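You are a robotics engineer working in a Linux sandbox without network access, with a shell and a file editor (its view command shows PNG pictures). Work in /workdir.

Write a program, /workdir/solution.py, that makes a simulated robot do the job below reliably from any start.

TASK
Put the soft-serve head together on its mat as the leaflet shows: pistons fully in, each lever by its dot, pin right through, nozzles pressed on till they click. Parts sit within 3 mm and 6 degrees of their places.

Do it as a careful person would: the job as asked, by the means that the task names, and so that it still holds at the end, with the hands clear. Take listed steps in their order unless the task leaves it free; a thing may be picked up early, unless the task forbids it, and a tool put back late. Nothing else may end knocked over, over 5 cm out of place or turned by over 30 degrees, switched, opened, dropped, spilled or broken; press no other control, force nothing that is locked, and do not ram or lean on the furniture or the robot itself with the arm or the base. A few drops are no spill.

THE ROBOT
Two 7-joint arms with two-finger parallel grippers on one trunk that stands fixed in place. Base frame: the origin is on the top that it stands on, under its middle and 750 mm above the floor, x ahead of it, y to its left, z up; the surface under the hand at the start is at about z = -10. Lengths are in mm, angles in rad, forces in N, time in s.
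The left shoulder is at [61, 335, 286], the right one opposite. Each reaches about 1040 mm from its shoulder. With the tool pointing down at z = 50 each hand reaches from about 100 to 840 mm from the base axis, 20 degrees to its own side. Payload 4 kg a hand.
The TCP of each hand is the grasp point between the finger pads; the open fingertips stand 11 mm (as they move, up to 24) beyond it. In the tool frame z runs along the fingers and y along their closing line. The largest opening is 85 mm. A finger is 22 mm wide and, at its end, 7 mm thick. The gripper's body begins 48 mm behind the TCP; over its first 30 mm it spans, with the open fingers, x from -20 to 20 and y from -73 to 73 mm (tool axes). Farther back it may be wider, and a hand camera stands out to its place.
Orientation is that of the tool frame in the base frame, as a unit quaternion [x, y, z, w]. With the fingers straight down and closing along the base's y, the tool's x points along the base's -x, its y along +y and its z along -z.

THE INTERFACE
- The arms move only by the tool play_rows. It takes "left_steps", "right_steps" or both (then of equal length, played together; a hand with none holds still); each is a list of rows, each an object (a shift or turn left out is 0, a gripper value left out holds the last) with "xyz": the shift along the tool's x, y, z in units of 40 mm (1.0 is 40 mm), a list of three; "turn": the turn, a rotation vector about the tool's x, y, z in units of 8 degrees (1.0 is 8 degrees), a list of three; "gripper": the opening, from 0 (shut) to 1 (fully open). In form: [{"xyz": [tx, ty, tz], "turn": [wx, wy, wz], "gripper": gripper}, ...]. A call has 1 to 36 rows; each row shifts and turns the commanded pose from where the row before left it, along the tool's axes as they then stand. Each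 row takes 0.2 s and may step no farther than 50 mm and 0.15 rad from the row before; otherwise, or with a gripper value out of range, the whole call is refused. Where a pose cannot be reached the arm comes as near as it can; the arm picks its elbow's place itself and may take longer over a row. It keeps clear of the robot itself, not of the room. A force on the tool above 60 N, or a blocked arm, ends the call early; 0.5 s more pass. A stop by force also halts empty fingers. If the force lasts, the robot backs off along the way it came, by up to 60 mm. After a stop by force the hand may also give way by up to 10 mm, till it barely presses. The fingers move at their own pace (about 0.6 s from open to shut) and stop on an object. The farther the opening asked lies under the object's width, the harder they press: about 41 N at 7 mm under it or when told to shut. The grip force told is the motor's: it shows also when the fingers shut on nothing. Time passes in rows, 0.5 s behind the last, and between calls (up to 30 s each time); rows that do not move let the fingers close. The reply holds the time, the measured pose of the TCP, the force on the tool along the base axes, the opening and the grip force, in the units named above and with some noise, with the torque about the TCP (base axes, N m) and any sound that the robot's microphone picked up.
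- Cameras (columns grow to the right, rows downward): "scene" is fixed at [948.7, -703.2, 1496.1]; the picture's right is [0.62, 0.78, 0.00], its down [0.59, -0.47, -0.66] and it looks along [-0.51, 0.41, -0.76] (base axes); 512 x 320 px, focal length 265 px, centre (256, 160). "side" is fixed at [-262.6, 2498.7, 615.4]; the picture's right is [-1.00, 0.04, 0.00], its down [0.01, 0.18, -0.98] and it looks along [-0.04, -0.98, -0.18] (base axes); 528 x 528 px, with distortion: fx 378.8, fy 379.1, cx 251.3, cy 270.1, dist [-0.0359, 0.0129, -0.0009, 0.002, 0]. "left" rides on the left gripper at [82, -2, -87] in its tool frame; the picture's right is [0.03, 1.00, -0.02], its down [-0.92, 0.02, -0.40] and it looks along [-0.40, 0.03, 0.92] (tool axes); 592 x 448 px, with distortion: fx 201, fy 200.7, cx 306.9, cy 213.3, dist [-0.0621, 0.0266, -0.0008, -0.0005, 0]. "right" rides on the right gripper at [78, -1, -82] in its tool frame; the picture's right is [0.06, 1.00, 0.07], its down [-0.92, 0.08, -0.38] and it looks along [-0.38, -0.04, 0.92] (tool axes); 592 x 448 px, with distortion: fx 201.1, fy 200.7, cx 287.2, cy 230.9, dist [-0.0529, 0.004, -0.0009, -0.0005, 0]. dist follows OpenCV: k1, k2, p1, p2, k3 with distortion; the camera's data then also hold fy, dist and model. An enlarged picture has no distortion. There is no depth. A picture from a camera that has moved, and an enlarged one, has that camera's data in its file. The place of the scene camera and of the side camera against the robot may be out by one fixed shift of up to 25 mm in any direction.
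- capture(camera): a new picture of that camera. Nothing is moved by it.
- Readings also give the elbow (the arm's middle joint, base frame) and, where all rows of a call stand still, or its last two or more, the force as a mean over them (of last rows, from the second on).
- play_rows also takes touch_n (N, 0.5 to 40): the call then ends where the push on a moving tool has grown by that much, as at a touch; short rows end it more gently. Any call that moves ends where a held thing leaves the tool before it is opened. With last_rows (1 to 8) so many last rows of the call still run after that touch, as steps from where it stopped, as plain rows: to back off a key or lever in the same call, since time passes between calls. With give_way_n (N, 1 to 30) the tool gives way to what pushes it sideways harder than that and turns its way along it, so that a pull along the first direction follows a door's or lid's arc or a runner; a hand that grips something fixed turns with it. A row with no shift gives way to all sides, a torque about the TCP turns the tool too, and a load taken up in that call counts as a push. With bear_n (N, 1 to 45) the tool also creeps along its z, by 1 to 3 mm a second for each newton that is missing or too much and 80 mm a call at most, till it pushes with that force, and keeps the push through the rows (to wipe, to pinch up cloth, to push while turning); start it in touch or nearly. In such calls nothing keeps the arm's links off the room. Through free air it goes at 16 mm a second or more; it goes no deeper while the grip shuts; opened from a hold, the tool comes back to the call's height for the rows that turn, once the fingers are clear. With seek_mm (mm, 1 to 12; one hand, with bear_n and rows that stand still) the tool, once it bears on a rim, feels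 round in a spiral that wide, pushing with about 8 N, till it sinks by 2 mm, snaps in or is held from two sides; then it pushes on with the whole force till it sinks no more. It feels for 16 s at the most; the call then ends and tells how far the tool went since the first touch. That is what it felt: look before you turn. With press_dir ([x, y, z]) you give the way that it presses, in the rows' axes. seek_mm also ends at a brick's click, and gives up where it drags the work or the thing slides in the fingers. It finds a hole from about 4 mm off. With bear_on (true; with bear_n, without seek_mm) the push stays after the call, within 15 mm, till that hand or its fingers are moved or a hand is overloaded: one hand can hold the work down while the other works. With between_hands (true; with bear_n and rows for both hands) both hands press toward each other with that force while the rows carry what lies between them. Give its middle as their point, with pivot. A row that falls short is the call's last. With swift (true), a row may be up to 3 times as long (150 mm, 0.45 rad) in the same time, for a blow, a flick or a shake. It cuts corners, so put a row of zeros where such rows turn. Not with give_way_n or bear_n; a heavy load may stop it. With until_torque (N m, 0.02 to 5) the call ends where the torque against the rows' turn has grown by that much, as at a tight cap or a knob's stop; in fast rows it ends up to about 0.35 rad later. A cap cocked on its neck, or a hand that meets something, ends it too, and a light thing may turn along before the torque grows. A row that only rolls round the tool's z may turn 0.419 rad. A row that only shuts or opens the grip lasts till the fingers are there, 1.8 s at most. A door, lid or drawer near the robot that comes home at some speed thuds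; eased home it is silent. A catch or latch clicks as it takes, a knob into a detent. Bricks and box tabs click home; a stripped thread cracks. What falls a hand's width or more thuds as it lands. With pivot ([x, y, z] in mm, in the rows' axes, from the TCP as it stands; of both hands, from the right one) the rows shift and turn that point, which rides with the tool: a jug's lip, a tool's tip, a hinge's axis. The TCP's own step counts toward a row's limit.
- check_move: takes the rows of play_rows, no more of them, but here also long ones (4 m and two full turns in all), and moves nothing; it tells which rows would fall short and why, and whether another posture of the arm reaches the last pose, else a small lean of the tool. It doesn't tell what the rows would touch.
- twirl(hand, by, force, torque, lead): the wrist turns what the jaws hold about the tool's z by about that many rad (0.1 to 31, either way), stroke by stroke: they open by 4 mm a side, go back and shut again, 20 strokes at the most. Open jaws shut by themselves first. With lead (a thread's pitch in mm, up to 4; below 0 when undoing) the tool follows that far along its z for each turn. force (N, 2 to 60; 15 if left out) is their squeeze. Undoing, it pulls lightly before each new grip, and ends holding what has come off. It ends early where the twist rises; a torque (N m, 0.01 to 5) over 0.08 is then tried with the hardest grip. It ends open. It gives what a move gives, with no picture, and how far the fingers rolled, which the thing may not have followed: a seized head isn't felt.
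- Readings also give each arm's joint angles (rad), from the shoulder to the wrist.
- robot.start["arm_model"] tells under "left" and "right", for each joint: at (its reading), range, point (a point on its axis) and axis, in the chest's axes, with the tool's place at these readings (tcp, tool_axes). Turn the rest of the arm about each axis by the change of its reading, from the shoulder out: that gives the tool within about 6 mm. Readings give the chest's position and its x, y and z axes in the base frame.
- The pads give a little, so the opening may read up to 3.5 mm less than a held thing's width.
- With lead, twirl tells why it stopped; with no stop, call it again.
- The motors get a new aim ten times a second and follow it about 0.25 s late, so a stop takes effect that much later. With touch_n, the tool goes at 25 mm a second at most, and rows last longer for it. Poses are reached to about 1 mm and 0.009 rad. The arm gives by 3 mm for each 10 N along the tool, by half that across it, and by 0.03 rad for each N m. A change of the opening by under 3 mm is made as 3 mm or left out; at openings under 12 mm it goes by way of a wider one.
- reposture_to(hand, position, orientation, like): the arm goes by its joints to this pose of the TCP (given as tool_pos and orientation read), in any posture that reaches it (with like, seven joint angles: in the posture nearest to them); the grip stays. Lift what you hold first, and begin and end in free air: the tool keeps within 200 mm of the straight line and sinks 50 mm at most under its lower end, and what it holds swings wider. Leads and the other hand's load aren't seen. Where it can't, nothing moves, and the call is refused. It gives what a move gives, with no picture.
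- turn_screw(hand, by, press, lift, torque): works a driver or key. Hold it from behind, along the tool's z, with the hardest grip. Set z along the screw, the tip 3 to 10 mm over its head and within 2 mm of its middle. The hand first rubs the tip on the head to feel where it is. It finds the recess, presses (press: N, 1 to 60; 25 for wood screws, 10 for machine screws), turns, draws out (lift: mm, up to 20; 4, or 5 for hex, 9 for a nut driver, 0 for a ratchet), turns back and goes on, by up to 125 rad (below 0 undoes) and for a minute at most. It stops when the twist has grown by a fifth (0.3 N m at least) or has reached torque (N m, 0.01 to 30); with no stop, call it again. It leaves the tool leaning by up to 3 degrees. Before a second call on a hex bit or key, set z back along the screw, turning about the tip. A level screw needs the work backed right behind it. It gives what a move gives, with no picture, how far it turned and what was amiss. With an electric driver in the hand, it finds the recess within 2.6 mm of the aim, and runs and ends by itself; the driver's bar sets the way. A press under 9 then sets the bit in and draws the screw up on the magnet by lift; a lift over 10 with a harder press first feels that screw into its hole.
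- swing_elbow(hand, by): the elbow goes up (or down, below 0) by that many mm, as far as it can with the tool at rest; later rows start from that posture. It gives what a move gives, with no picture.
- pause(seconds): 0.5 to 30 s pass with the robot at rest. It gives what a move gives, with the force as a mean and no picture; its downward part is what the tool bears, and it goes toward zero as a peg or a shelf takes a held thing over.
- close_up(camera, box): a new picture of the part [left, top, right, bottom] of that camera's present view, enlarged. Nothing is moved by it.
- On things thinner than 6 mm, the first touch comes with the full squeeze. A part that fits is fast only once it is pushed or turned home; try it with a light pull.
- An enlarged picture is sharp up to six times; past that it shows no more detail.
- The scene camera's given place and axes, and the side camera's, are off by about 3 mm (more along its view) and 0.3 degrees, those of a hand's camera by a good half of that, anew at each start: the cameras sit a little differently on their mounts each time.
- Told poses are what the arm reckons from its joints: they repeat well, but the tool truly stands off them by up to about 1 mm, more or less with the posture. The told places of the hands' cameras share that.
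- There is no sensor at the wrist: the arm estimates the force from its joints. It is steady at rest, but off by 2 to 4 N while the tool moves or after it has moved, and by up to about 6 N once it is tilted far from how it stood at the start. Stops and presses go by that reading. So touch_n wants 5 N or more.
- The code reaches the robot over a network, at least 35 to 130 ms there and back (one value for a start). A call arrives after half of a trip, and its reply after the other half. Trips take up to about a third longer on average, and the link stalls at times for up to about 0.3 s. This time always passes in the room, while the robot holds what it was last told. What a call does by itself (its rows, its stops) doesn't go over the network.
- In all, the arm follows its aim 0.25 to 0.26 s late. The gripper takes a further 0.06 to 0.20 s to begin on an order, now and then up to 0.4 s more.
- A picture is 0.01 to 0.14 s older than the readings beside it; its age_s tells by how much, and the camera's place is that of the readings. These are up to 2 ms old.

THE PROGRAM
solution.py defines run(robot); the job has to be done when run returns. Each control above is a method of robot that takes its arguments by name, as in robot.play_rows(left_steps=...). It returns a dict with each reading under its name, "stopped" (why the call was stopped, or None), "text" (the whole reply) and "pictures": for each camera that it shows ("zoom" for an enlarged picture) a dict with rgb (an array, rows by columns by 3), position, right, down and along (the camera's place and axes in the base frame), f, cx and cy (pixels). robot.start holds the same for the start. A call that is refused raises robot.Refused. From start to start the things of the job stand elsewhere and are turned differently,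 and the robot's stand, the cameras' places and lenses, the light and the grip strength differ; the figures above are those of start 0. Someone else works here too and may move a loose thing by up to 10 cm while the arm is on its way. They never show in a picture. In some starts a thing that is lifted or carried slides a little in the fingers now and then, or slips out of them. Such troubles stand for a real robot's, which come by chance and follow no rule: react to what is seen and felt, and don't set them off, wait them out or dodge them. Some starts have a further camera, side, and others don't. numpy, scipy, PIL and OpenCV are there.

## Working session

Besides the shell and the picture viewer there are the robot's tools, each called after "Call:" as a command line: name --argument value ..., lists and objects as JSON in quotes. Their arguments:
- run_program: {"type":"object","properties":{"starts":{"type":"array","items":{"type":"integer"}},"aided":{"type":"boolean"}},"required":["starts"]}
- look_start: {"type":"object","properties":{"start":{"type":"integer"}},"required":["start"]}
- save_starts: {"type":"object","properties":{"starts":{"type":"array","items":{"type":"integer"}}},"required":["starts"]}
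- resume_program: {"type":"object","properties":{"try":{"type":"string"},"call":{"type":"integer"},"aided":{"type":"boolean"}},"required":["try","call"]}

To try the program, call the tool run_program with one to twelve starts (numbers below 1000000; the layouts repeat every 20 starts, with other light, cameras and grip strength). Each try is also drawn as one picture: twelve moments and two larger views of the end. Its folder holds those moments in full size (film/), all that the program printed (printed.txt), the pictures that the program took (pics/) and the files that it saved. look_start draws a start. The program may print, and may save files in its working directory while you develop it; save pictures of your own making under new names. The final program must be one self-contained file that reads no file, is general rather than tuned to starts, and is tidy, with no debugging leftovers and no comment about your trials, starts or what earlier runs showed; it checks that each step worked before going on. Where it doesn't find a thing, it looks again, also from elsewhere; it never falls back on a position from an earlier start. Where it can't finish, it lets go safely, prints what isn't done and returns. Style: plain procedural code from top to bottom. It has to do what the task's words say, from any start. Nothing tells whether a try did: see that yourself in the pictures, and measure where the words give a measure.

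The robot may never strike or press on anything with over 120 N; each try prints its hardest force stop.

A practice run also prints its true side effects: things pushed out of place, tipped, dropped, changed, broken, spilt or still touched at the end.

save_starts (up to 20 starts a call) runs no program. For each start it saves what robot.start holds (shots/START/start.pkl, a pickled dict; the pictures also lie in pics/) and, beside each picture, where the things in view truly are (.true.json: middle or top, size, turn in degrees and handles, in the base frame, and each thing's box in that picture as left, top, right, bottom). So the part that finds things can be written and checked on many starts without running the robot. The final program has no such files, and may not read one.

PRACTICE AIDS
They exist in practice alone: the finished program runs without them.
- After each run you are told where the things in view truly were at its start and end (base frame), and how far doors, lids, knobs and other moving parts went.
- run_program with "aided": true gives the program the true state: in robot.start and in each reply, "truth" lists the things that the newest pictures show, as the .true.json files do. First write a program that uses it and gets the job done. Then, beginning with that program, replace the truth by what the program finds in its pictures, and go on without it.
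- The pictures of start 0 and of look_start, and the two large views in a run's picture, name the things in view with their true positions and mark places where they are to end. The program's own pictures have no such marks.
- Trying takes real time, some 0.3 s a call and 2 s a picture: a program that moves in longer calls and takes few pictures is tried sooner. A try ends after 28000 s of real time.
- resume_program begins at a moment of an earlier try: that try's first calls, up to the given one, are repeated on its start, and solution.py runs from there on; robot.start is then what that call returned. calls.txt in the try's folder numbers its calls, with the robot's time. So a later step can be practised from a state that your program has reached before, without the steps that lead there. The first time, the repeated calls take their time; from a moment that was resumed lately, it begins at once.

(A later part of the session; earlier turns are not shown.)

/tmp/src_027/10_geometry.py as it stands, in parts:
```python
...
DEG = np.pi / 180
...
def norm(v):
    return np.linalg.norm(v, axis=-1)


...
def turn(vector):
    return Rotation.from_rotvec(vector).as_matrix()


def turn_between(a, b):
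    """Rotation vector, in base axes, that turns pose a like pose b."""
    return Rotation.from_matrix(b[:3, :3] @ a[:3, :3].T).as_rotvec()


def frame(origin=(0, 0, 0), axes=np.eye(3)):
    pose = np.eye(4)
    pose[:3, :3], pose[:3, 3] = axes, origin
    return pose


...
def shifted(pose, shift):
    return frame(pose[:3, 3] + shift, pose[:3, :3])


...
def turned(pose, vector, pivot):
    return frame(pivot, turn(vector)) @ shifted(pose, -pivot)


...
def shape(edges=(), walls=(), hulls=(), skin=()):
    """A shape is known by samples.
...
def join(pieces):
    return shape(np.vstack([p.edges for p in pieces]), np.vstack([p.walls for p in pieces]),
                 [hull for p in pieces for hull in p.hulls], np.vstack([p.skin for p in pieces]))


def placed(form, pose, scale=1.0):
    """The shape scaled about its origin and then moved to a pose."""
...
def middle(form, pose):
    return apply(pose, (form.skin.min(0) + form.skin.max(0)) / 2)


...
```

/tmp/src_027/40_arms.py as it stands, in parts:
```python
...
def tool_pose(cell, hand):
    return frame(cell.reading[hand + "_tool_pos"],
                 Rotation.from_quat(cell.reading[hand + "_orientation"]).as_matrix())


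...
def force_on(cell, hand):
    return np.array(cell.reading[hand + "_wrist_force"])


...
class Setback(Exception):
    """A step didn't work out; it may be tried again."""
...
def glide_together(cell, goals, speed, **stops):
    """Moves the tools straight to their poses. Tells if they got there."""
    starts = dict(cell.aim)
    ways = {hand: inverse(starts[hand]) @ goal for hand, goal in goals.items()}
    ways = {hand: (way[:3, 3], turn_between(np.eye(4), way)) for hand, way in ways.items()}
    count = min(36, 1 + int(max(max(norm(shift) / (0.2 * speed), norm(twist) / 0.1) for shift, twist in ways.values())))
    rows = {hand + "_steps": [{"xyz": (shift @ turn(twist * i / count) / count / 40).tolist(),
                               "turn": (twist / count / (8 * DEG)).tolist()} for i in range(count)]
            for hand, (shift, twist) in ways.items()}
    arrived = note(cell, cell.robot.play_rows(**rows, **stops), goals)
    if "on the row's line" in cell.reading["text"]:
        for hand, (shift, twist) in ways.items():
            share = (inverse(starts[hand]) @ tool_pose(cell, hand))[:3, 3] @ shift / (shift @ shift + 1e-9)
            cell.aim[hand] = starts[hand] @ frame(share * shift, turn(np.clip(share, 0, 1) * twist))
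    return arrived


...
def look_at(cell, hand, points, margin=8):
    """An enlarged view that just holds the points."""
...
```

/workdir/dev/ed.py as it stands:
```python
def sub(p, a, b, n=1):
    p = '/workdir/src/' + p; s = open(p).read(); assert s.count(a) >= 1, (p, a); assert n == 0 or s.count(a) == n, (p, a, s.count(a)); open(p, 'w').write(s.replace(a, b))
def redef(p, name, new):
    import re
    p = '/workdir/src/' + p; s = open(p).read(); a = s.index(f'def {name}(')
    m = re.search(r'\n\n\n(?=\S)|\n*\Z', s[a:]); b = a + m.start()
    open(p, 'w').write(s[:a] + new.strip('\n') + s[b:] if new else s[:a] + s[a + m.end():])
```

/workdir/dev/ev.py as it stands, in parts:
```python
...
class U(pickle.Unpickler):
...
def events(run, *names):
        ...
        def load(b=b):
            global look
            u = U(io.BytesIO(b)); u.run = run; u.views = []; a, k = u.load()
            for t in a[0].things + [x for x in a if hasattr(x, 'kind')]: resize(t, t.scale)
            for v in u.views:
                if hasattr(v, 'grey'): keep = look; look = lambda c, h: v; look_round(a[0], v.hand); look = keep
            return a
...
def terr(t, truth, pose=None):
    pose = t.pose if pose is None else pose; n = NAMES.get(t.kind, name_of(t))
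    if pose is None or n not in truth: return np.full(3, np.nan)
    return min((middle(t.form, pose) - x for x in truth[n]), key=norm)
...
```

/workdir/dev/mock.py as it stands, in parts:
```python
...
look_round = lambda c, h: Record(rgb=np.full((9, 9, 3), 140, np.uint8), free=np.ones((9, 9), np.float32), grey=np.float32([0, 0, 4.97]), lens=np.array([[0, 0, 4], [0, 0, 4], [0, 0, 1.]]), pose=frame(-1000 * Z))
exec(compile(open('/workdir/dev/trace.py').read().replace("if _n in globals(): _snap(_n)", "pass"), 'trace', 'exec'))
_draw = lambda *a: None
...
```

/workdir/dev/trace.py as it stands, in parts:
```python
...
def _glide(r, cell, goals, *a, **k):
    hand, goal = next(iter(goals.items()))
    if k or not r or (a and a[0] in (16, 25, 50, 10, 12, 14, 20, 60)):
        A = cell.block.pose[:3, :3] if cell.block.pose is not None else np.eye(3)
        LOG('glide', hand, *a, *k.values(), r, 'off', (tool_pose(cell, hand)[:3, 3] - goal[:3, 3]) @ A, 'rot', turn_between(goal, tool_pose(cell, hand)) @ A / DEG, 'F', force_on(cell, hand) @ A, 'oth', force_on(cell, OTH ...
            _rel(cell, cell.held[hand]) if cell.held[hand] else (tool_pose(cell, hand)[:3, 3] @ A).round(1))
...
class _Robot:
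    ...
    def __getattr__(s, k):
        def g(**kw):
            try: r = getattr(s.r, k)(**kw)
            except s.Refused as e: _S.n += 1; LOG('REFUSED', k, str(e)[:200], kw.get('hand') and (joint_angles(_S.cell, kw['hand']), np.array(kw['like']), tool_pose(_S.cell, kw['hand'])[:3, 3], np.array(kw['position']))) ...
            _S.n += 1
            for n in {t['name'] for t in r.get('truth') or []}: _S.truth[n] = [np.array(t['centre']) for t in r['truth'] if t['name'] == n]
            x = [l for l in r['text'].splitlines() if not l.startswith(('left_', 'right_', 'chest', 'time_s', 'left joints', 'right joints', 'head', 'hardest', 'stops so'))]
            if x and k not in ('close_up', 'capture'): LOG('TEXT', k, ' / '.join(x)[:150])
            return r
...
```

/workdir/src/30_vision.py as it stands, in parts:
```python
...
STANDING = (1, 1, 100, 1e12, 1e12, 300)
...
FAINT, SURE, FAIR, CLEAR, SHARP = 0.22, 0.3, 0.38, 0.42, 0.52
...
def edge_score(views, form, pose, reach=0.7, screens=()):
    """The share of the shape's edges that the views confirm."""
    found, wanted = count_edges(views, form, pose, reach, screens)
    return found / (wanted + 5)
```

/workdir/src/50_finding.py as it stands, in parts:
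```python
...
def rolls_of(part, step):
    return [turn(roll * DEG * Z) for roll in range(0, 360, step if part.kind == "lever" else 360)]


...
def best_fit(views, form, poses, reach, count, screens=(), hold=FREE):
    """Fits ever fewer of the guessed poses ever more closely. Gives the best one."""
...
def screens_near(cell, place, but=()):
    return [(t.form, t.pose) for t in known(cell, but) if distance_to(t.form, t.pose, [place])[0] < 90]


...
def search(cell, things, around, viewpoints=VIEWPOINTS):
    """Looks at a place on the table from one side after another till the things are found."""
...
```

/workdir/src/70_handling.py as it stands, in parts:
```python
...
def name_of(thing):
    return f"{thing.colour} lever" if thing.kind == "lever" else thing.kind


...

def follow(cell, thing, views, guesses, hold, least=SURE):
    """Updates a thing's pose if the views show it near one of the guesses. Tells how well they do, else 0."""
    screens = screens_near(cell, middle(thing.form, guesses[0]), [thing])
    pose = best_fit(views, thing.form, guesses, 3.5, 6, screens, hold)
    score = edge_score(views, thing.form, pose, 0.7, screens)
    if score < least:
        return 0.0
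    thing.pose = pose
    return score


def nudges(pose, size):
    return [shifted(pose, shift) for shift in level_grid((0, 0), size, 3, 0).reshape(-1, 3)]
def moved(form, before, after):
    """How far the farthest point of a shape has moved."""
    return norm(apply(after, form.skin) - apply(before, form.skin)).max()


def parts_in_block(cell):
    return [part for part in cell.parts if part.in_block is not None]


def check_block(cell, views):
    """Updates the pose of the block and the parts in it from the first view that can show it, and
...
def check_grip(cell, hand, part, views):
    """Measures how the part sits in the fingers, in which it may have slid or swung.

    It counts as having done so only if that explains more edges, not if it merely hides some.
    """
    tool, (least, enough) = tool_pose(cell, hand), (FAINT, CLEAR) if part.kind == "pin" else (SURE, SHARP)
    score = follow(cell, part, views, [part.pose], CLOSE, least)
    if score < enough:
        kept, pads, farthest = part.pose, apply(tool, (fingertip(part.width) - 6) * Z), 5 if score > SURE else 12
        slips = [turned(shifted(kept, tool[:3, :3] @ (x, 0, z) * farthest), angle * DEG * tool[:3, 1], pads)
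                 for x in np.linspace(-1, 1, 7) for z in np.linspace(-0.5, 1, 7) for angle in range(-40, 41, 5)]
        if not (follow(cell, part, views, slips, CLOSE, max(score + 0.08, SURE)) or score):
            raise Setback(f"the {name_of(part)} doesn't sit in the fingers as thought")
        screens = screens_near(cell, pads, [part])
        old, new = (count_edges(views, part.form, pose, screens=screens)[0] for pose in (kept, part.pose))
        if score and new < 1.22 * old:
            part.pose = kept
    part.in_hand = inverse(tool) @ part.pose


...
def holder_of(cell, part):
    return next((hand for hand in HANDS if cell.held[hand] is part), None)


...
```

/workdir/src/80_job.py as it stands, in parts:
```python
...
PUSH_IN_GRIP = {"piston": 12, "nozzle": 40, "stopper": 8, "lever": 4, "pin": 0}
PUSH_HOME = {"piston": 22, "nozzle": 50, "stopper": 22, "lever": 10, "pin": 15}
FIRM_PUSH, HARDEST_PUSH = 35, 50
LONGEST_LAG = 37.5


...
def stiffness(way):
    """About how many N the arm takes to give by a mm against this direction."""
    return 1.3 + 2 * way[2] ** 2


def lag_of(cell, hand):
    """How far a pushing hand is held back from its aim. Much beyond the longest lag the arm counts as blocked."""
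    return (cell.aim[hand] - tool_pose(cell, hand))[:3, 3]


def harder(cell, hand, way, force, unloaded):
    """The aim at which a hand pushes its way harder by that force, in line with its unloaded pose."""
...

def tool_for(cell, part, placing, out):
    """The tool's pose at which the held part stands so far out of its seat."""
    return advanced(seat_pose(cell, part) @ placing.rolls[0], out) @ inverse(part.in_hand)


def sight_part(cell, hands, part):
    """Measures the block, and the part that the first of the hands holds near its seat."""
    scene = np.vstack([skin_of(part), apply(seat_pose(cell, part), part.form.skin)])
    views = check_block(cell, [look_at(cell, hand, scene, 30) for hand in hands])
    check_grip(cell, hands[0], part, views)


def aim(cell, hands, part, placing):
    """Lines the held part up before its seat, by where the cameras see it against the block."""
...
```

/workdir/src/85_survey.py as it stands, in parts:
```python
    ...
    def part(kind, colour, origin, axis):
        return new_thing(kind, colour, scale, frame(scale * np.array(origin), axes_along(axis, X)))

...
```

```bash
cd /workdir && cat > /tmp/e.py <<'EOF'
exec(open('/workdir/dev/ed.py').read())
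sub('80_job.py','FIRM_PUSH, HARDEST_PUSH = 35, 50\nLONGEST_LAG = 37.5\n','STEADY_PUSH, HARDEST_PUSH = 24, 50\n')
sub('80_job.py','"nozzle": 50, "stopper": 22','"nozzle": 46, "stopper": 22')
s=open('/workdir/src/80_job.py').read()
a,b=s.index('def lag_of'),s.index('def tool_for')
s=s[:a]+'''def harder(cell, hand, way, force, start, unloaded):
    """The aim at which a hand pushes its way harder by that force, and stays in line for all that the arm bends.

    Start and unloaded are its aim and its pose before the push.
    """
    tool = tool_pose(cell, hand)
    shift = (tool - unloaded)[:3, 3]
    give = (cell.aim[hand] - start)[:3, 3] - shift
    onward = way + (give - give @ way * way) / max(give @ way, 8)
    goal = shifted(cell.aim[hand], force / stiffness(way) * onward - 0.8 * (shift - shift @ way * way))
    return turned(goal, 0.8 * turn_between(tool, unloaded), goal[:3, 3])


def press(cell, ways, force, farthest, rest):
    """The first hand pushes its way till something clicks or the force is reached, while a second
    one pushes back so that the work stays in place. Then they ease off. Tells if it clicked.

    Rest is the force that the first hand reads in free air. The hardest push ends in one shove,
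    since an arm that is strained so far for longer counts as blocked.
    """
    starts, clicks, (pusher, *backers) = dict(cell.aim), cell.clicks, ways
    unloaded = {hand: tool_pose(cell, hand) for hand in ways}
    rests = {hand: rest if hand == pusher else force_on(cell, hand) for hand in ways}

    def gone(hand):
        return (tool_pose(cell, hand) - starts[hand])[:3, 3] @ ways[hand]

    def push(hand):
        return (rests[hand] - force_on(cell, hand)) @ ways[hand]

    for _ in range(40):
        if push(pusher) > force or sum(map(gone, ways)) > farthest or cell.clicks > clicks:
            break
        shove = force == HARDEST_PUSH and push(pusher) > STEADY_PUSH
        wanted = force + 2 if shove else min(force + 2, push(pusher) + 7)
        back_in_place = np.clip(sum(map(gone, backers)), -4, 4) * ways[pusher]
        goals = {hand: harder(cell, hand, way, wanted - push(hand) + back_in_place @ way, starts[hand], unloaded[hand])
                 for hand, way in ways.items()}
        if not glide_together(cell, goals, 160):
            break
    glide_together(cell, {hand: shifted(starts[hand], gone(hand) * way) for hand, way in ways.items()}, 50)
    return cell.clicks > clicks


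'''+s[b:]
open('/workdir/src/80_job.py','w').write(s)
sub('80_job.py','''    views = check_block(cell, [look_at(cell, hand, scene, 30) for hand in hands])
    check_grip(cell, hands[0], part, views)
''','''    views, before = check_block(cell, [look_at(cell, hand, scene, 30) for hand in hands]), part.pose
    check_grip(cell, hands[0], part, views)
    if norm(turn_between(before, part.pose)) > 25 * DEG and moved(part.form, before, part.pose) > 15:
        raise Setback(f"the {name_of(part)} lies turned in the fingers")
''')
sub('70_handling.py','''        slips = [turned(shifted(kept, tool[:3, :3] @ (x, 0, z) * farthest), angle * DEG * tool[:3, 1], pads)
                 for x in np.linspace(-1, 1, 7) for z in np.linspace(-0.5, 1, 7) for angle in range(-40, 41, 5)]
''','''        slips = [turned(shifted(kept, tool[:3, :3] @ (x, 0, z) * farthest), angle * DEG * tool[:3, 1], pads)
                 for x in np.linspace(-1, 1, 7) for z in np.linspace(-0.5, 1, 7) for angle in range(-40, 41, 5)]
        slips = [slip @ frame(axes=roll) for roll in rolls_of(part, 180) for slip in slips]
''')
sub('70_handling.py','''"""Measures how the part sits in the fingers, in which it may have slid or swung.

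    It counts as having done so only if that explains more edges, not if it merely hides some.''','''"""Measures how the part sits in the fingers: it may have slid or swung, and a lever may face the other way.

    Such a pose is taken only if it explains more edges, not if it merely hides some.''')
redef('70_handling.py','follow','''def follow(cell, thing, views, guesses, hold, least=SURE):
    """Updates a thing's pose if the views show it near one of the guesses. Tells how well they do, else 0."""
    riders = parts_in_block(cell) if thing is cell.block else []
    form = join([thing.form] + [shape(hulls=placed(part.form, part.in_block).hulls) for part in riders])
    screens = screens_near(cell, middle(form, guesses[0]), [thing] + riders)
    pose = best_fit(views, form, guesses, 3.5, 6, screens, hold)
    score = edge_score(views, form, pose, 0.7, screens)
    if score < least:
        return 0.0
    thing.pose = pose
    return score
''')
sub('40_arms.py','''            cell.aim[hand] = starts[hand] @ frame(share * shift, turn(np.clip(share, 0, 1) * twist))
''','''            on_line = starts[hand] @ frame(share * shift, turn(np.clip(share, 0, 1) * twist))
            if norm((on_line - tool_pose(cell, hand))[:3, 3]) < 2:
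                cell.aim[hand] = on_line
''')
s=open('/workdir/dev/trace.py').read()
s=s.replace("14, 20, 60)","14, 20, 160)").replace("join(x)[:150]","join(x)[:300]")
open('/workdir/dev/trace.py','w').write(s)
EOF
python /tmp/e.py && cat > dev/t5.py <<'EOF'
from ev import *
import re
run='/workdir/runs/032_start183'
for e in events(run,'follow'):
    if e.n not in (495,498,501,504,507,510): continue
    cell, part, views, guesses, *_ = e.load()
    if part.kind!='lever' or len(guesses)>1: continue
    t=time.process_time()
    try: check_grip(cell, holder_of(cell,part), part, views)
    except Setback as s: print(s)
    print(e.n, terr(part,e.truth), f'{time.process_time()-t:.1f}s')
for run in ('032_start182','032_start183','032_start192'):
    run='/workdir/runs/'+run
    ns=[int(m[1]) for l in open(run+'/log.txt') if (m:=re.search(r'#(\d+) .*LOSE the block',l))][:3]
    for e in events(run,'follow'):
        if e.n not in ns: continue
        cell, part, views, guesses, *_ = e.load()
        if len(guesses)>1: continue
        t=time.process_time(); e0=terr(part,e.truth)
        try: check_block(cell, views)
        except Setback as s: print(s)
        print(run[-12:], e.n, e0, terr(part,e.truth), f'{time.process_time()-t:.1f}s', follow(cell,part,views,[part.pose],STANDING) if part.pose is not None else '')
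EOF
cd dev && python t5.py
```

```text
495 [-0.33  1.3  -1.92] 4.0s
498 [-0.81 -0.93  2.49] 3.8s
501 [-0.79 -1.49  0.95] 7.3s
504 [ 0.   -1.5   0.72] 7.8s
507 [-0.34 -1.31  0.5 ] 7.2s
510 [-0.54 -1.28  0.38] 8.4s
032_start182 581 [-21.22  11.04   0.26] [ 0.62 -0.32  0.1 ] 12.0s 0.5540384047160869
032_start182 591 [-0.04  2.12 -5.51] [ 0.69 -0.22  0.07] 0.3s 0.5844036158941043
032_start182 602 [ 0.65  1.86 -5.55] [ 0.91 -0.22  0.07] 0.3s 0.5821403252484254
032_start183 773 [-24.12  11.45   1.06] [-1.05 -0.45  1.05] 15.3s 0.5071623479865887
032_start183 783 [-0.01  1.17 -4.65] [-1.22 -0.31  1.06] 1.5s 0.5296933838360133
032_start183 793 [-0.36  1.36 -4.57] [-1.02 -0.43  1.11] 1.5s 0.5209433368743902
032_start192 531 [-18.26   4.19  -0.68] [ 0.55 -0.63 -0.93] 11.6s 0.5858788991282814
032_start192 541 [ 1.15 -3.47 -6.47] [ 0.59 -0.77 -0.93] 0.3s 0.5915267865523052
032_start192 551 [-1.65 -2.71 -6.65] [ 1.18 -1.06 -0.88] 0.3s 0.5694104070480919
```

```bash
cd /workdir && ls src dev keep && wc -l src/*.py && cat src/*.py dev/trace.py > solution.py && python -c "import ast;ast.parse(open('solution.py').read())" && cat dev/trace.py
```

```text
dev:
an.py
base.py
blk.py
blk1.pkl
blob2.py
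blob3.py
blob4.py
cal.pkl
cells
drift.py
drop.py
ds.py
e1.py
ed.py
ev.py
g1.pkl
g18.pkl
h1.py
h2.py
k0.py
leaf2.py
leaf3.py
lev.py
lev2.py
lg.py
mc.py
meas.py
meas2.py
meas3.py
mkcells.py
mock.py
mont.py
noz.py
noz2.py
only.py
ortho.py
par.sh
plan.py
rec2.py
resume.py
seat.py
seg.py
sh.py
slip.py
slips.py
snap.py
star.py
t1.py
t2.py
t3.py
t5.py
t_blk.py
t_blob.py
t_find.py
t_pad.py
tf.sh
tl.py
trace.py
twin.py
wide.py
x1.py
x10.py
x11.py
x2.py
x3.py
x4.py
x5.py
x6.py
x7.py
x8.py
x9.py
xcommon.py

keep:
v031.py

src:
10_geometry.py
20_shapes.py
30_vision.py
40_arms.py
50_finding.py
60_planning.py
70_handling.py
80_job.py
85_survey.py
   221 src/10_geometry.py
   131 src/20_shapes.py
   146 src/30_vision.py
   314 src/40_arms.py
   348 src/50_finding.py
   271 src/60_planning.py
   269 src/70_handling.py
   312 src/80_job.py
   121 src/85_survey.py
  2133 total


# ======== development tracing
import pickle, time, traceback
np.set_printoptions(precision=2, suppress=True, linewidth=200)
_LOG = open('log.txt', 'w'); _S = Record(depth=0, cell=None, n=0, truth={}, k=0)
def LOG(*a):
    t = _S.cell.reading.get('time_s', 0) if _S.cell else 0
    print(f'{t:6.1f} #{_S.n} c{time.process_time():.0f} ' + '. ' * _S.depth, *a, file=_LOG); _LOG.flush()
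def _fmt(a):
    if isinstance(a, Record):
        if hasattr(a, 'robot'): return ''
        if hasattr(a, 'kind'): return name_of(a)
        if hasattr(a, 'rgb'): return 'view'
        return '{' + ' '.join(f'{k}={_fmt(v)}' for k, v in vars(a).items()) + '}'
    if isinstance(a, np.ndarray):
        return f'<{np.round(a[:3,3],1)} z{a[:3,2]} x{a[:3,0]}>' if a.shape == (4, 4) else str(a) if a.size < 8 else f'arr{a.shape}'
    if isinstance(a, (list, tuple, collections.deque)): return '[' + ' '.join(map(_fmt, a)) + ']' if len(a) < 4 else f'list{len(a)}'
    return f'{a:.2f}' if isinstance(a, float) else str(a)
def _wrap(name, enter=True, after=None):
    if name not in globals(): return
    f = globals()[name]
    def g(*a, **k):
        if enter: LOG(name, *[_fmt(x) for x in a], k or '')
        _S.depth += 1
        try: r = f(*a, **k)
        finally: _S.depth -= 1
        if after: after(r, *a, **k)
        elif not enter or r is not None: LOG(name, *([] if enter else [_fmt(x) for x in a[:3]]), '->', _fmt(r))
        return r
    globals()[name] = g
def _terr(t):
    n = {'pin': 'pivot pin', 'nozzle': 'star nozzle', 'stopper': 'air bleed stopper', 'block': 'dispenser block'}.get(t.kind, name_of(t))
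    if t.pose is None or n not in _S.truth: return ''
    c = middle(t.form, t.pose); return 'err' + str(min((c - x for x in _S.truth[n]), key=norm))
def _draw(tag, views, thing):
    if thing.pose is None: return
    for i, view in enumerate(views):
        im = getattr(view, 'im', None)
        if im is None: im = view.im = view.rgb[:, :, ::-1].copy()
        P, D, W = outline(thing.form, thing.pose, view.pose[:3, 3]); P = P[W > 0]
        for p in project(view, P[visible(view, P, [(thing.form, thing.pose)])]):
            cv2.circle(im, tuple(int(x) for x in np.round(p * 16)), 12, (255, 0, 255) if thing.seat is not None else (255, 128, 0), -1, cv2.LINE_AA, 4)
        cv2.imwrite(f'o{view.n:04d}.jpg', im, [cv2.IMWRITE_JPEG_QUALITY, 80])
def _rel(cell, t):
    if t.seat is None or t.pose is None or cell.block.pose is None: return ''
    r = inverse(seat_pose(cell, t)) @ t.pose
    return f'seat{r[:3,3]} tilt{r[:2,2]/DEG}' + (f' roll{r[1,0]/DEG:.1f}' if t.kind == 'lever' else '') if norm(r[:2, 3]) < 25 else ''
def _follow(r, cell, t, views, guesses, hold, sure=None):
    if t.pose is None: return LOG('follow', name_of(t), bool(r), f'{_S.sc[-1]:.2f}', [v.n for v in views])
    LOG('follow', name_of(t), bool(r), f'{_S.sc[-1]:.2f}', [v.n for v in views], len(guesses), 'moved', middle(t.form, t.pose) - middle(t.form, guesses[len(guesses) // 2 if len(guesses) < 100 else 0]),
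        f'{norm(turn_between(guesses[0], t.pose))/DEG:.1f}deg', _terr(t), _rel(cell, t)); _draw('f', views, t)
def _recognise(r, cell, t, ss):
    LOG('recognise', name_of(t), f'{min(_S.sc)*100:.0f}%', [s.view.n for s in ss], _fmt(t.pose), _terr(t)); _draw('r', [s.view for s in ss], t)
_S.sc = collections.deque([0], 2); _wrap('edge_score', False, lambda r, *a: _S.sc.append(r))
def _glide(r, cell, goals, *a, **k):
    hand, goal = next(iter(goals.items()))
    if k or not r or (a and a[0] in (16, 25, 50, 10, 12, 14, 20, 160)):
        A = cell.block.pose[:3, :3] if cell.block.pose is not None else np.eye(3)
        LOG('glide', hand, *a, *k.values(), r, 'off', (tool_pose(cell, hand)[:3, 3] - goal[:3, 3]) @ A, 'rot', turn_between(goal, tool_pose(cell, hand)) @ A / DEG, 'F', force_on(cell, hand) @ A, 'oth', force_on(cell, OTHER[hand]) @ A,
            _rel(cell, cell.held[hand]) if cell.held[hand] else (tool_pose(cell, hand)[:3, 3] @ A).round(1))
def _view(v, *a): v.n = _S.n
def _cell(c, robot): _S.cell = c; c.robot = _Robot(robot)
class _Robot:
    def __init__(s, r): s.r = r; s.start = r.start; s.Refused = r.Refused
    def __getattr__(s, k):
        def g(**kw):
            try: r = getattr(s.r, k)(**kw)
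            except s.Refused as e: _S.n += 1; LOG('REFUSED', k, str(e)[:200], kw.get('hand') and (joint_angles(_S.cell, kw['hand']), np.array(kw['like']), tool_pose(_S.cell, kw['hand'])[:3, 3], np.array(kw['position']))); raise
            _S.n += 1
            for n in {t['name'] for t in r.get('truth') or []}: _S.truth[n] = [np.array(t['centre']) for t in r['truth'] if t['name'] == n]
            x = [l for l in r['text'].splitlines() if not l.startswith(('left_', 'right_', 'chest', 'time_s', 'left joints', 'right joints', 'head', 'hardest', 'stops so'))]
            if x and k not in ('close_up', 'capture'): LOG('TEXT', k, ' / '.join(x)[:300])
            return r
        return g
for _n in 'dab_in back_out make_room rake_out search find_again pick_up hand_over lay_down aim let_go press_home brace insert fit_part withdraw look_over press enter feed'.split(): _wrap(_n)
for _n in 'best_pick find_level close_on stand_aside best_push'.split(): _wrap(_n, False)
_wrap('follow', False, _follow); _wrap('recognise', False, _recognise); _wrap('glide_together', False, _glide); _wrap('hand_view', False, _view); _wrap('new_cell', False, _cell)
_wrap('grab', False, lambda r, c, h, p: LOG('grab', h, p.width)); _wrap('lose', False, lambda r, p, w: LOG('LOSE', r))
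_wrap('survey_block', False, lambda r, c: LOG('block', _fmt(c.block.pose), f'{c.block.scale*166:.1f} {_S.sc[-1]:.2f}', _terr(c.block), c.mount))
import io
_EV = open('events.pkl', 'wb'); _FORMS = {}
class _P(pickle.Pickler):
    def persistent_id(s, o):
        if isinstance(o, _Robot): return ('none',)
        if isinstance(o, dict) and 'time_s' in o and 'text' in o: return ('plain', {k: v for k, v in o.items() if k not in ('pictures', 'text', 'truth')})
        if isinstance(o, Record):
            if hasattr(o, 'rgb'): return ('view', {k: v for k, v in vars(o).items() if k not in ('rgb', 'slopes', 'im', 'free')})
            if hasattr(o, 'skin') and len(o.hulls) != 2: return ('form', _FORMS.get(id(o)))
def _snap(name):
    f = globals()[name]
    def g(*a, **k):
        b = io.BytesIO(); _P(b).dump((a, k)); pickle.dump((name, _S.n, dict(_S.truth), b.getvalue()), _EV); _EV.flush()
        return f(*a, **k)
    globals()[name] = g
for _n in 'find_level size_block calibrate recognise follow best_pick best_placing best_handover best_push best_brace best_rest travel read_dots fit_part insert press_home'.split():
    if _n in globals(): _snap(_n)
_wrap('gripper_shape', False, lambda r, gap: _FORMS.__setitem__(id(r), gap))
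_wrap('as_view', False, lambda v, p, *a: setattr(v, 'key', (tuple(float(x) for x in p['position']), float(p['f']), float(p['cx']), float(p['cy']), p.get('age_s'))))
def _main(f):
    def run(robot):
        try: f(robot)
        except Exception: LOG('CRASH', traceback.format_exc()); raise
    return run
run = _main(run)
def _leaf(r, cell, thing, views, *a):
    if thing is cell.leaflet and r and not _S.k:
        _S.k = 1
        for h in HANDS:
            c = apply(thing.pose @ SHEET, [(-210, 148, 0), (210, 148, 0), (210, -148, 0), (-210, -148, 0)]); v = look_at(cell, h, c, 5)
            M = cv2.getPerspectiveTransform(np.float32(project(v, c)), np.float32([(0, 0), (630, 0), (630, 445), (0, 445)]))
            cv2.imwrite(f'leaf_{h}.jpg', cv2.warpPerspective(v.rgb[:, :, ::-1], M, (630, 445)))
_wrap('find_level', False, _leaf)
```

```bash
cd /workdir && cat src/80_job.py
```

```text
# ---------------------------------------------------------------- seating parts

PUSH_IN_GRIP = {"piston": 12, "nozzle": 40, "stopper": 8, "lever": 4, "pin": 0}
PUSH_HOME = {"piston": 22, "nozzle": 46, "stopper": 22, "lever": 10, "pin": 15}
STEADY_PUSH, HARDEST_PUSH = 24, 50


def stroke_of(part):
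    return STROKE[part.kind] * part.scale


def outer_end(part, pose):
    return apply(pose, part.form.skin[:, 2].max() * Z)


def misfit(cell, part):
    """How far the part stands out of its seat, how far aside of it, and by how many degrees askew."""
    offset = inverse(seat_pose(cell, part)) @ part.pose
    askew = norm(turn_between(np.eye(4), offset)) if part.kind == "lever" else np.arccos(min(offset[2, 2], 1))
    return offset[2, 3], norm(offset[:2, 3]), askew / DEG


def has_entered(cell, part):
    out, aside, askew = misfit(cell, part)
    return out < stroke_of(part) - 2.5 and aside < 4 and askew < 12


def check_seat(cell, part, views):
    """Measures how the part sits in the block, and whether it is home. Tells if it is seen to be in at all."""
    seat, snug = seat_pose(cell, part), CLOSE if part.kind in ("nozzle", "lever") else GUIDED
    if part.kind == "nozzle" and part.clicked:
        part.pose = seat
    else:
        proud = [advanced(seat, out) for out in np.arange(1.5, stroke_of(part), 1.5)]
        proud = [pose for pose in proud if any(len(visible(view, outer_end(part, pose)[None], [])) for view in views)]
        score = follow(cell, part, views, [seat], snug)
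        for guesses, hold in ((proud[:8], snug), (proud[8:], CLOSE)):
            if guesses:
                score = follow(cell, part, views, guesses, hold, max(score + 0.03, CLEAR if part.home else SURE)) or score
        if not (score and has_entered(cell, part)):
            return False
    out, aside, askew = misfit(cell, part)
    part.in_block = inverse(cell.block.pose) @ part.pose
    part.home = out < 1.6 and aside < 2.4 and askew < 4.5 and (part.clicked or part.kind != "nozzle")
    return True


def look_over(cell, parts):
    """Checks the block and the seats of these parts with both cameras, from further sides if one doesn't show.

    A piston that was home may be hidden by its lever; any other part that doesn't show counts as lost.
    """
    for azimuth, elevation in ((75, 55), (110, 45), (45, 70)):
        for hand in HANDS:
            side = cell.block.pose[:3, :3] @ slope_up(azimuth * SIDE[hand], elevation)
            watch(cell, hand, middle(cell.block.form, cell.block.pose), side, 250)
        ends = [outer_end(part, advanced(seat_pose(cell, part), 0 if part.home else stroke_of(part))) for part in parts]
        views = look_at_head(cell, HANDS, ends)
        parts = [part for part in parts if not check_seat(cell, part, views)]
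        if not parts:
            return
    for part in parts:
        if part.pose is not None and not (part.kind == "piston" and part.home):
            print(lose(part, "is not in its seat"))


def far_side(cell, part):
    """The face of the head that lies in line with the push that seats the part."""
    seat = shifted(seat_pose(cell, part), -18 * Z if part.kind == "pin" else 0)
    line = apply(seat, np.arange(-200, 0, 0.25)[:, None] * Z)
    inside = np.any([distance_to(t.form, t.pose, line) < 0 for t in [cell.block] + parts_in_block(cell)], 0)
    return frame(line[inside.argmax()], axes_along(-seat[:3, 2], Z))


def brace(cell, hand, part, other_tools, other_gap):
    """Sets shut fingertips behind the head, so that it can't slide while the other hand pushes the part in."""
    face = far_side(cell, part)
    tool = best_push(cell, hand, face, 0, [part], other_tools, other_gap)
    if tool is None:
        raise Setback(f"the {hand} hand can't get behind the block")
    on_block = inverse(cell.block.pose) @ tool
    set_gap(cell, hand, 0)
    join_other(cell, hand, off_face(tool, face[:3, 2]))
    look_at_head(cell, [hand])
    glide(cell, hand, shifted(cell.block.pose @ on_block, 5 * face[:3, 2]), 70)
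    glide(cell, hand, shifted(cell.block.pose @ on_block, 0.3 * face[:3, 2]), 15)


def draw_off(cell, hand, outward):
    """Takes shut fingertips off a face and lifts them."""
    glide(cell, hand, shifted(cell.aim[hand], 6 * outward), 40)
    glide(cell, hand, advanced(cell.aim[hand], -HOVER))


def stiffness(way):
    """About how many N the arm takes to give by a mm against this direction."""
    return 1.3 + 2 * way[2] ** 2


def harder(cell, hand, way, force, start, unloaded):
    """The aim at which a hand pushes its way harder by that force, and stays in line for all that the arm bends.

    Start and unloaded are its aim and its pose before the push.
    """
    tool = tool_pose(cell, hand)
    shift = (tool - unloaded)[:3, 3]
    give = (cell.aim[hand] - start)[:3, 3] - shift
    onward = way + (give - give @ way * way) / max(give @ way, 8)
    goal = shifted(cell.aim[hand], force / stiffness(way) * onward - 0.8 * (shift - shift @ way * way))
    return turned(goal, 0.8 * turn_between(tool, unloaded), goal[:3, 3])


def press(cell, ways, force, farthest, rest):
    """The first hand pushes its way till something clicks or the force is reached, while a second
    one pushes back so that the work stays in place. Then they ease off. Tells if it clicked.

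    Rest is the force that the first hand reads in free air. The hardest push ends in one shove,
    since an arm that is strained so far for longer counts as blocked.
    """
    starts, clicks, (pusher, *backers) = dict(cell.aim), cell.clicks, ways
    unloaded = {hand: tool_pose(cell, hand) for hand in ways}
    rests = {hand: rest if hand == pusher else force_on(cell, hand) for hand in ways}

    def gone(hand):
        return (tool_pose(cell, hand) - starts[hand])[:3, 3] @ ways[hand]

    def push(hand):
        return (rests[hand] - force_on(cell, hand)) @ ways[hand]

    for _ in range(40):
        if push(pusher) > force or sum(map(gone, ways)) > farthest or cell.clicks > clicks:
            break
        shove = force == HARDEST_PUSH and push(pusher) > STEADY_PUSH
        wanted = force + 2 if shove else min(force + 2, push(pusher) + 7)
        back_in_place = np.clip(sum(map(gone, backers)), -4, 4) * ways[pusher]
        goals = {hand: harder(cell, hand, way, wanted - push(hand) + back_in_place @ way, starts[hand], unloaded[hand])
                 for hand, way in ways.items()}
        if not glide_together(cell, goals, 160):
            break
    glide_together(cell, {hand: shifted(starts[hand], gone(hand) * way) for hand, way in ways.items()}, 50)
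    return cell.clicks > clicks


def tool_for(cell, part, placing, out):
    """The tool's pose at which the held part stands so far out of its seat."""
    return advanced(seat_pose(cell, part) @ placing.rolls[0], out) @ inverse(part.in_hand)


def sight_part(cell, hands, part):
    """Measures the block, and the part that the first of the hands holds near its seat."""
    scene = np.vstack([skin_of(part), apply(seat_pose(cell, part), part.form.skin)])
    views, before = check_block(cell, [look_at(cell, hand, scene, 30) for hand in hands]), part.pose
    check_grip(cell, hands[0], part, views)
    if norm(turn_between(before, part.pose)) > 25 * DEG and moved(part.form, before, part.pose) > 15:
        raise Setback(f"the {name_of(part)} lies turned in the fingers")


def aim(cell, hands, part, placing):
    """Lines the held part up before its seat, by where the cameras see it against the block."""
    for _ in range(4):
        sight_part(cell, hands, part)
        before = part.pose
        glide(cell, hands[0], tool_for(cell, part, placing, stroke_of(part) + STANDOFF), 40)
        if moved(part.form, before, part.pose) < 2.5:
            return


def slide(cell, hand, part, placing, out):
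    """Slides the held part along its seat till it stands so far out, twisting it where it binds. Tells if it got there."""
    for twists in range(len(placing.rolls)):
        if twists:
            placing.rolls.rotate(-1)
            look_at_head(cell, [hand])
            glide(cell, hand, tool_for(cell, part, placing, misfit(cell, part)[0] - 0.5), 10)
        glide(cell, hand, tool_for(cell, part, placing, out), 14, touch_n=8.5)
        if misfit(cell, part)[0] < out + 4.5 / stiffness(part.pose[:3, 2]):
            return True
    return False


def dab_in(cell, hand, lever):
    """Dabs the held lever on the lugs, a little aside and turned each time, till it sinks between them."""
    start, seat = cell.aim[hand], seat_pose(cell, lever)
    for aside, roll in sorted(itertools.product(range(-3, 4), repeat=2), key=norm)[1:29]:
        tool = shifted(turned(start, 1.4 * roll * DEG * Z, seat[:3, 3]), 0.45 * aside * seat[:3, 0])
        glide(cell, hand, shifted(tool, 3 * Z), 40)
        glide(cell, hand, shifted(tool, -4.5 * Z), 20)
        if has_entered(cell, lever):
            glide(cell, hand, shifted(cell.aim[hand], -misfit(cell, lever)[0] * Z), 14, touch_n=8.5)
            return


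def enter(cell, hands, part, placing):
    """Brings the tip of the held part into its seat; where it meets the rim, aims afresh."""
    hand, out = hands[0], max(stroke_of(part) - 22, placing.short)
    for _ in range(3):
        aim(cell, hands, part, placing)
        slide(cell, hand, part, placing, out)
        if part.kind == "lever" and not has_entered(cell, part):
            dab_in(cell, hand, part)
        if not has_entered(cell, part):
            glide(cell, hand, tool_for(cell, part, placing, stroke_of(part) + STANDOFF), 30)
        elif out > placing.short:
            sight_part(cell, hands, part)
        if has_entered(cell, part):
            return
    raise Setback(f"the {name_of(part)} doesn't go in")


def feed(cell, hand, part, placing):
    """Slides a long part that has entered its seat on, in stages."""
    while (out := misfit(cell, part)[0]) > placing.short + 4:
        if not slide(cell, hand, part, placing, max(out - 45, placing.short)):
            return
        look_at_head(cell, [hand])


def back_out(cell, hand, shift):
    """Draws a held part out of its seat again, and lets it go if it is fast there."""
    part = cell.held[hand]
    if part and not glide(cell, hand, shifted(cell.aim[hand], shift), 25, touch_n=9):
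        let_go(cell, hand, part.width + 12)
        lose(part, "sticks")


def insert(cell, hand, part, placing):
    """Puts the held part into its seat, as far as the grip allows, and lets it go."""
    other, hands, outward = OTHER[hand], [hand], seat_pose(cell, part)[:3, 2]
    hover = shifted(tool_for(cell, part, placing, stroke_of(part) + 10), 25 * Z)
    end = tool_for(cell, part, placing, placing.short)
    tools, ways = [hover, end, advanced(end, -HOVER)], {hand: -outward}
    make_way(cell, hand, tools)
    reach(cell, hand, hover)
    sight_part(cell, hands, part)
    if part.kind in SEATING_HAND:
        brace(cell, other, part, tools, part.width + 12)
        ways[other] = outward
    elif watch(cell, other, apply(seat_pose(cell, part), stroke_of(part) * Z),
               SIDE[other] * cell.block.pose[:3, 1] + 0.5 * (Z + outward), 230):
        hands.append(other)
    rest = force_on(cell, hand)
    try:
        enter(cell, hands, part, placing)
        if part.kind in ("piston", "pin"):
            feed(cell, hand, part, placing)
    except Setback:
        back_out(cell, hand, (hover - cell.aim[hand])[:3, 3] @ outward * outward)
        raise
    if not placing.short:
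        part.clicked = press(cell, ways, PUSH_IN_GRIP[part.kind], misfit(cell, part)[0] + 4, rest)
    part.in_block = inverse(cell.block.pose) @ part.pose
    let_go(cell, hand, part.width + 12)
    if other in ways:
        draw_off(cell, other, -outward)
    if not check_seat(cell, part, look_at_head(cell, hands, skin_of(part))):
        look_over(cell, [part])


def press_home(cell, part):
    """Presses a part that has entered its seat all the way in, with shut fingertips."""
    outward, out = seat_pose(cell, part)[:3, 2], max(misfit(cell, part)[0], 0)
    face = frame(outer_end(part, part.pose), seat_pose(cell, part)[:3, :3])
    hands = sorted(HANDS, key=lambda hand: -SIDE[hand] * (face[1, 3] + 1000 * outward[1]))
    pushes = ((hand, best_push(cell, hand, face, out, [part])) for hand in hands)
    hand, tool = next((push for push in pushes if push[1] is not None), (None, None))
    if hand is None:
        raise Setback(f"the fingers can't get at the {name_of(part)} to press it")
    hover, on_block = off_face(tool, outward), inverse(cell.block.pose) @ tool
    tools, sideways = [hover, tool, shifted(tool, -out * outward)], abs(outward[2]) < 0.5
    make_way(cell, hand, tools)
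    set_gap(cell, hand, 0)
    reach(cell, hand, hover)
    if sideways:
        brace(cell, OTHER[hand], part, tools, 0)
    look_at_head(cell, [hand])
    glide(cell, hand, shifted(cell.block.pose @ on_block, 5 * outward), 70)
    rest, end = force_on(cell, hand), shifted(cell.block.pose @ on_block, -out * outward)
    glide(cell, hand, end, 16, touch_n=9)
    ways = {hand: -outward, OTHER[hand]: outward} if sideways else {hand: -outward}
    part.presses += 1
    force = min(part.presses * PUSH_HOME[part.kind], HARDEST_PUSH)
    part.clicked = press(cell, ways, force, (cell.aim[hand] - end)[:3, 3] @ outward + 9, rest)
    draw_off(cell, hand, outward)
    if sideways:
        draw_off(cell, OTHER[hand], -outward)
    look_over(cell, [part])


def fit_part(cell, part):
    """Takes the part, from wherever it now is, home into its seat."""
    if cell.block.pose is None:
        find_again(cell, cell.block)
        look_over(cell, parts_in_block(cell))
    if part.pose is None and distance_to(cell.block.form, cell.block.pose, [part.last_seen])[0] < 100:
        look_over(cell, parts_in_block(cell) + [part])
    if part.pose is None:
        find_again(cell, part)
    if part.in_block is None:
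        hand, placing = fetch(cell, part)
        insert(cell, hand, part, placing)
    if part.in_block is not None and not part.home:
        press_home(cell, part)


def withdraw(cell):
    """Lifts any hand that is close to something."""
    for hand in HANDS:
        points = surroundings(cell, [cell.held[hand]])
        if cell.block.pose is None or spare_room(cell, hand, tool_pose(cell, hand), joint_angles(cell, hand), points) < 10:
            glide(cell, hand, shifted(cell.aim[hand], HOVER * Z), 60)
```

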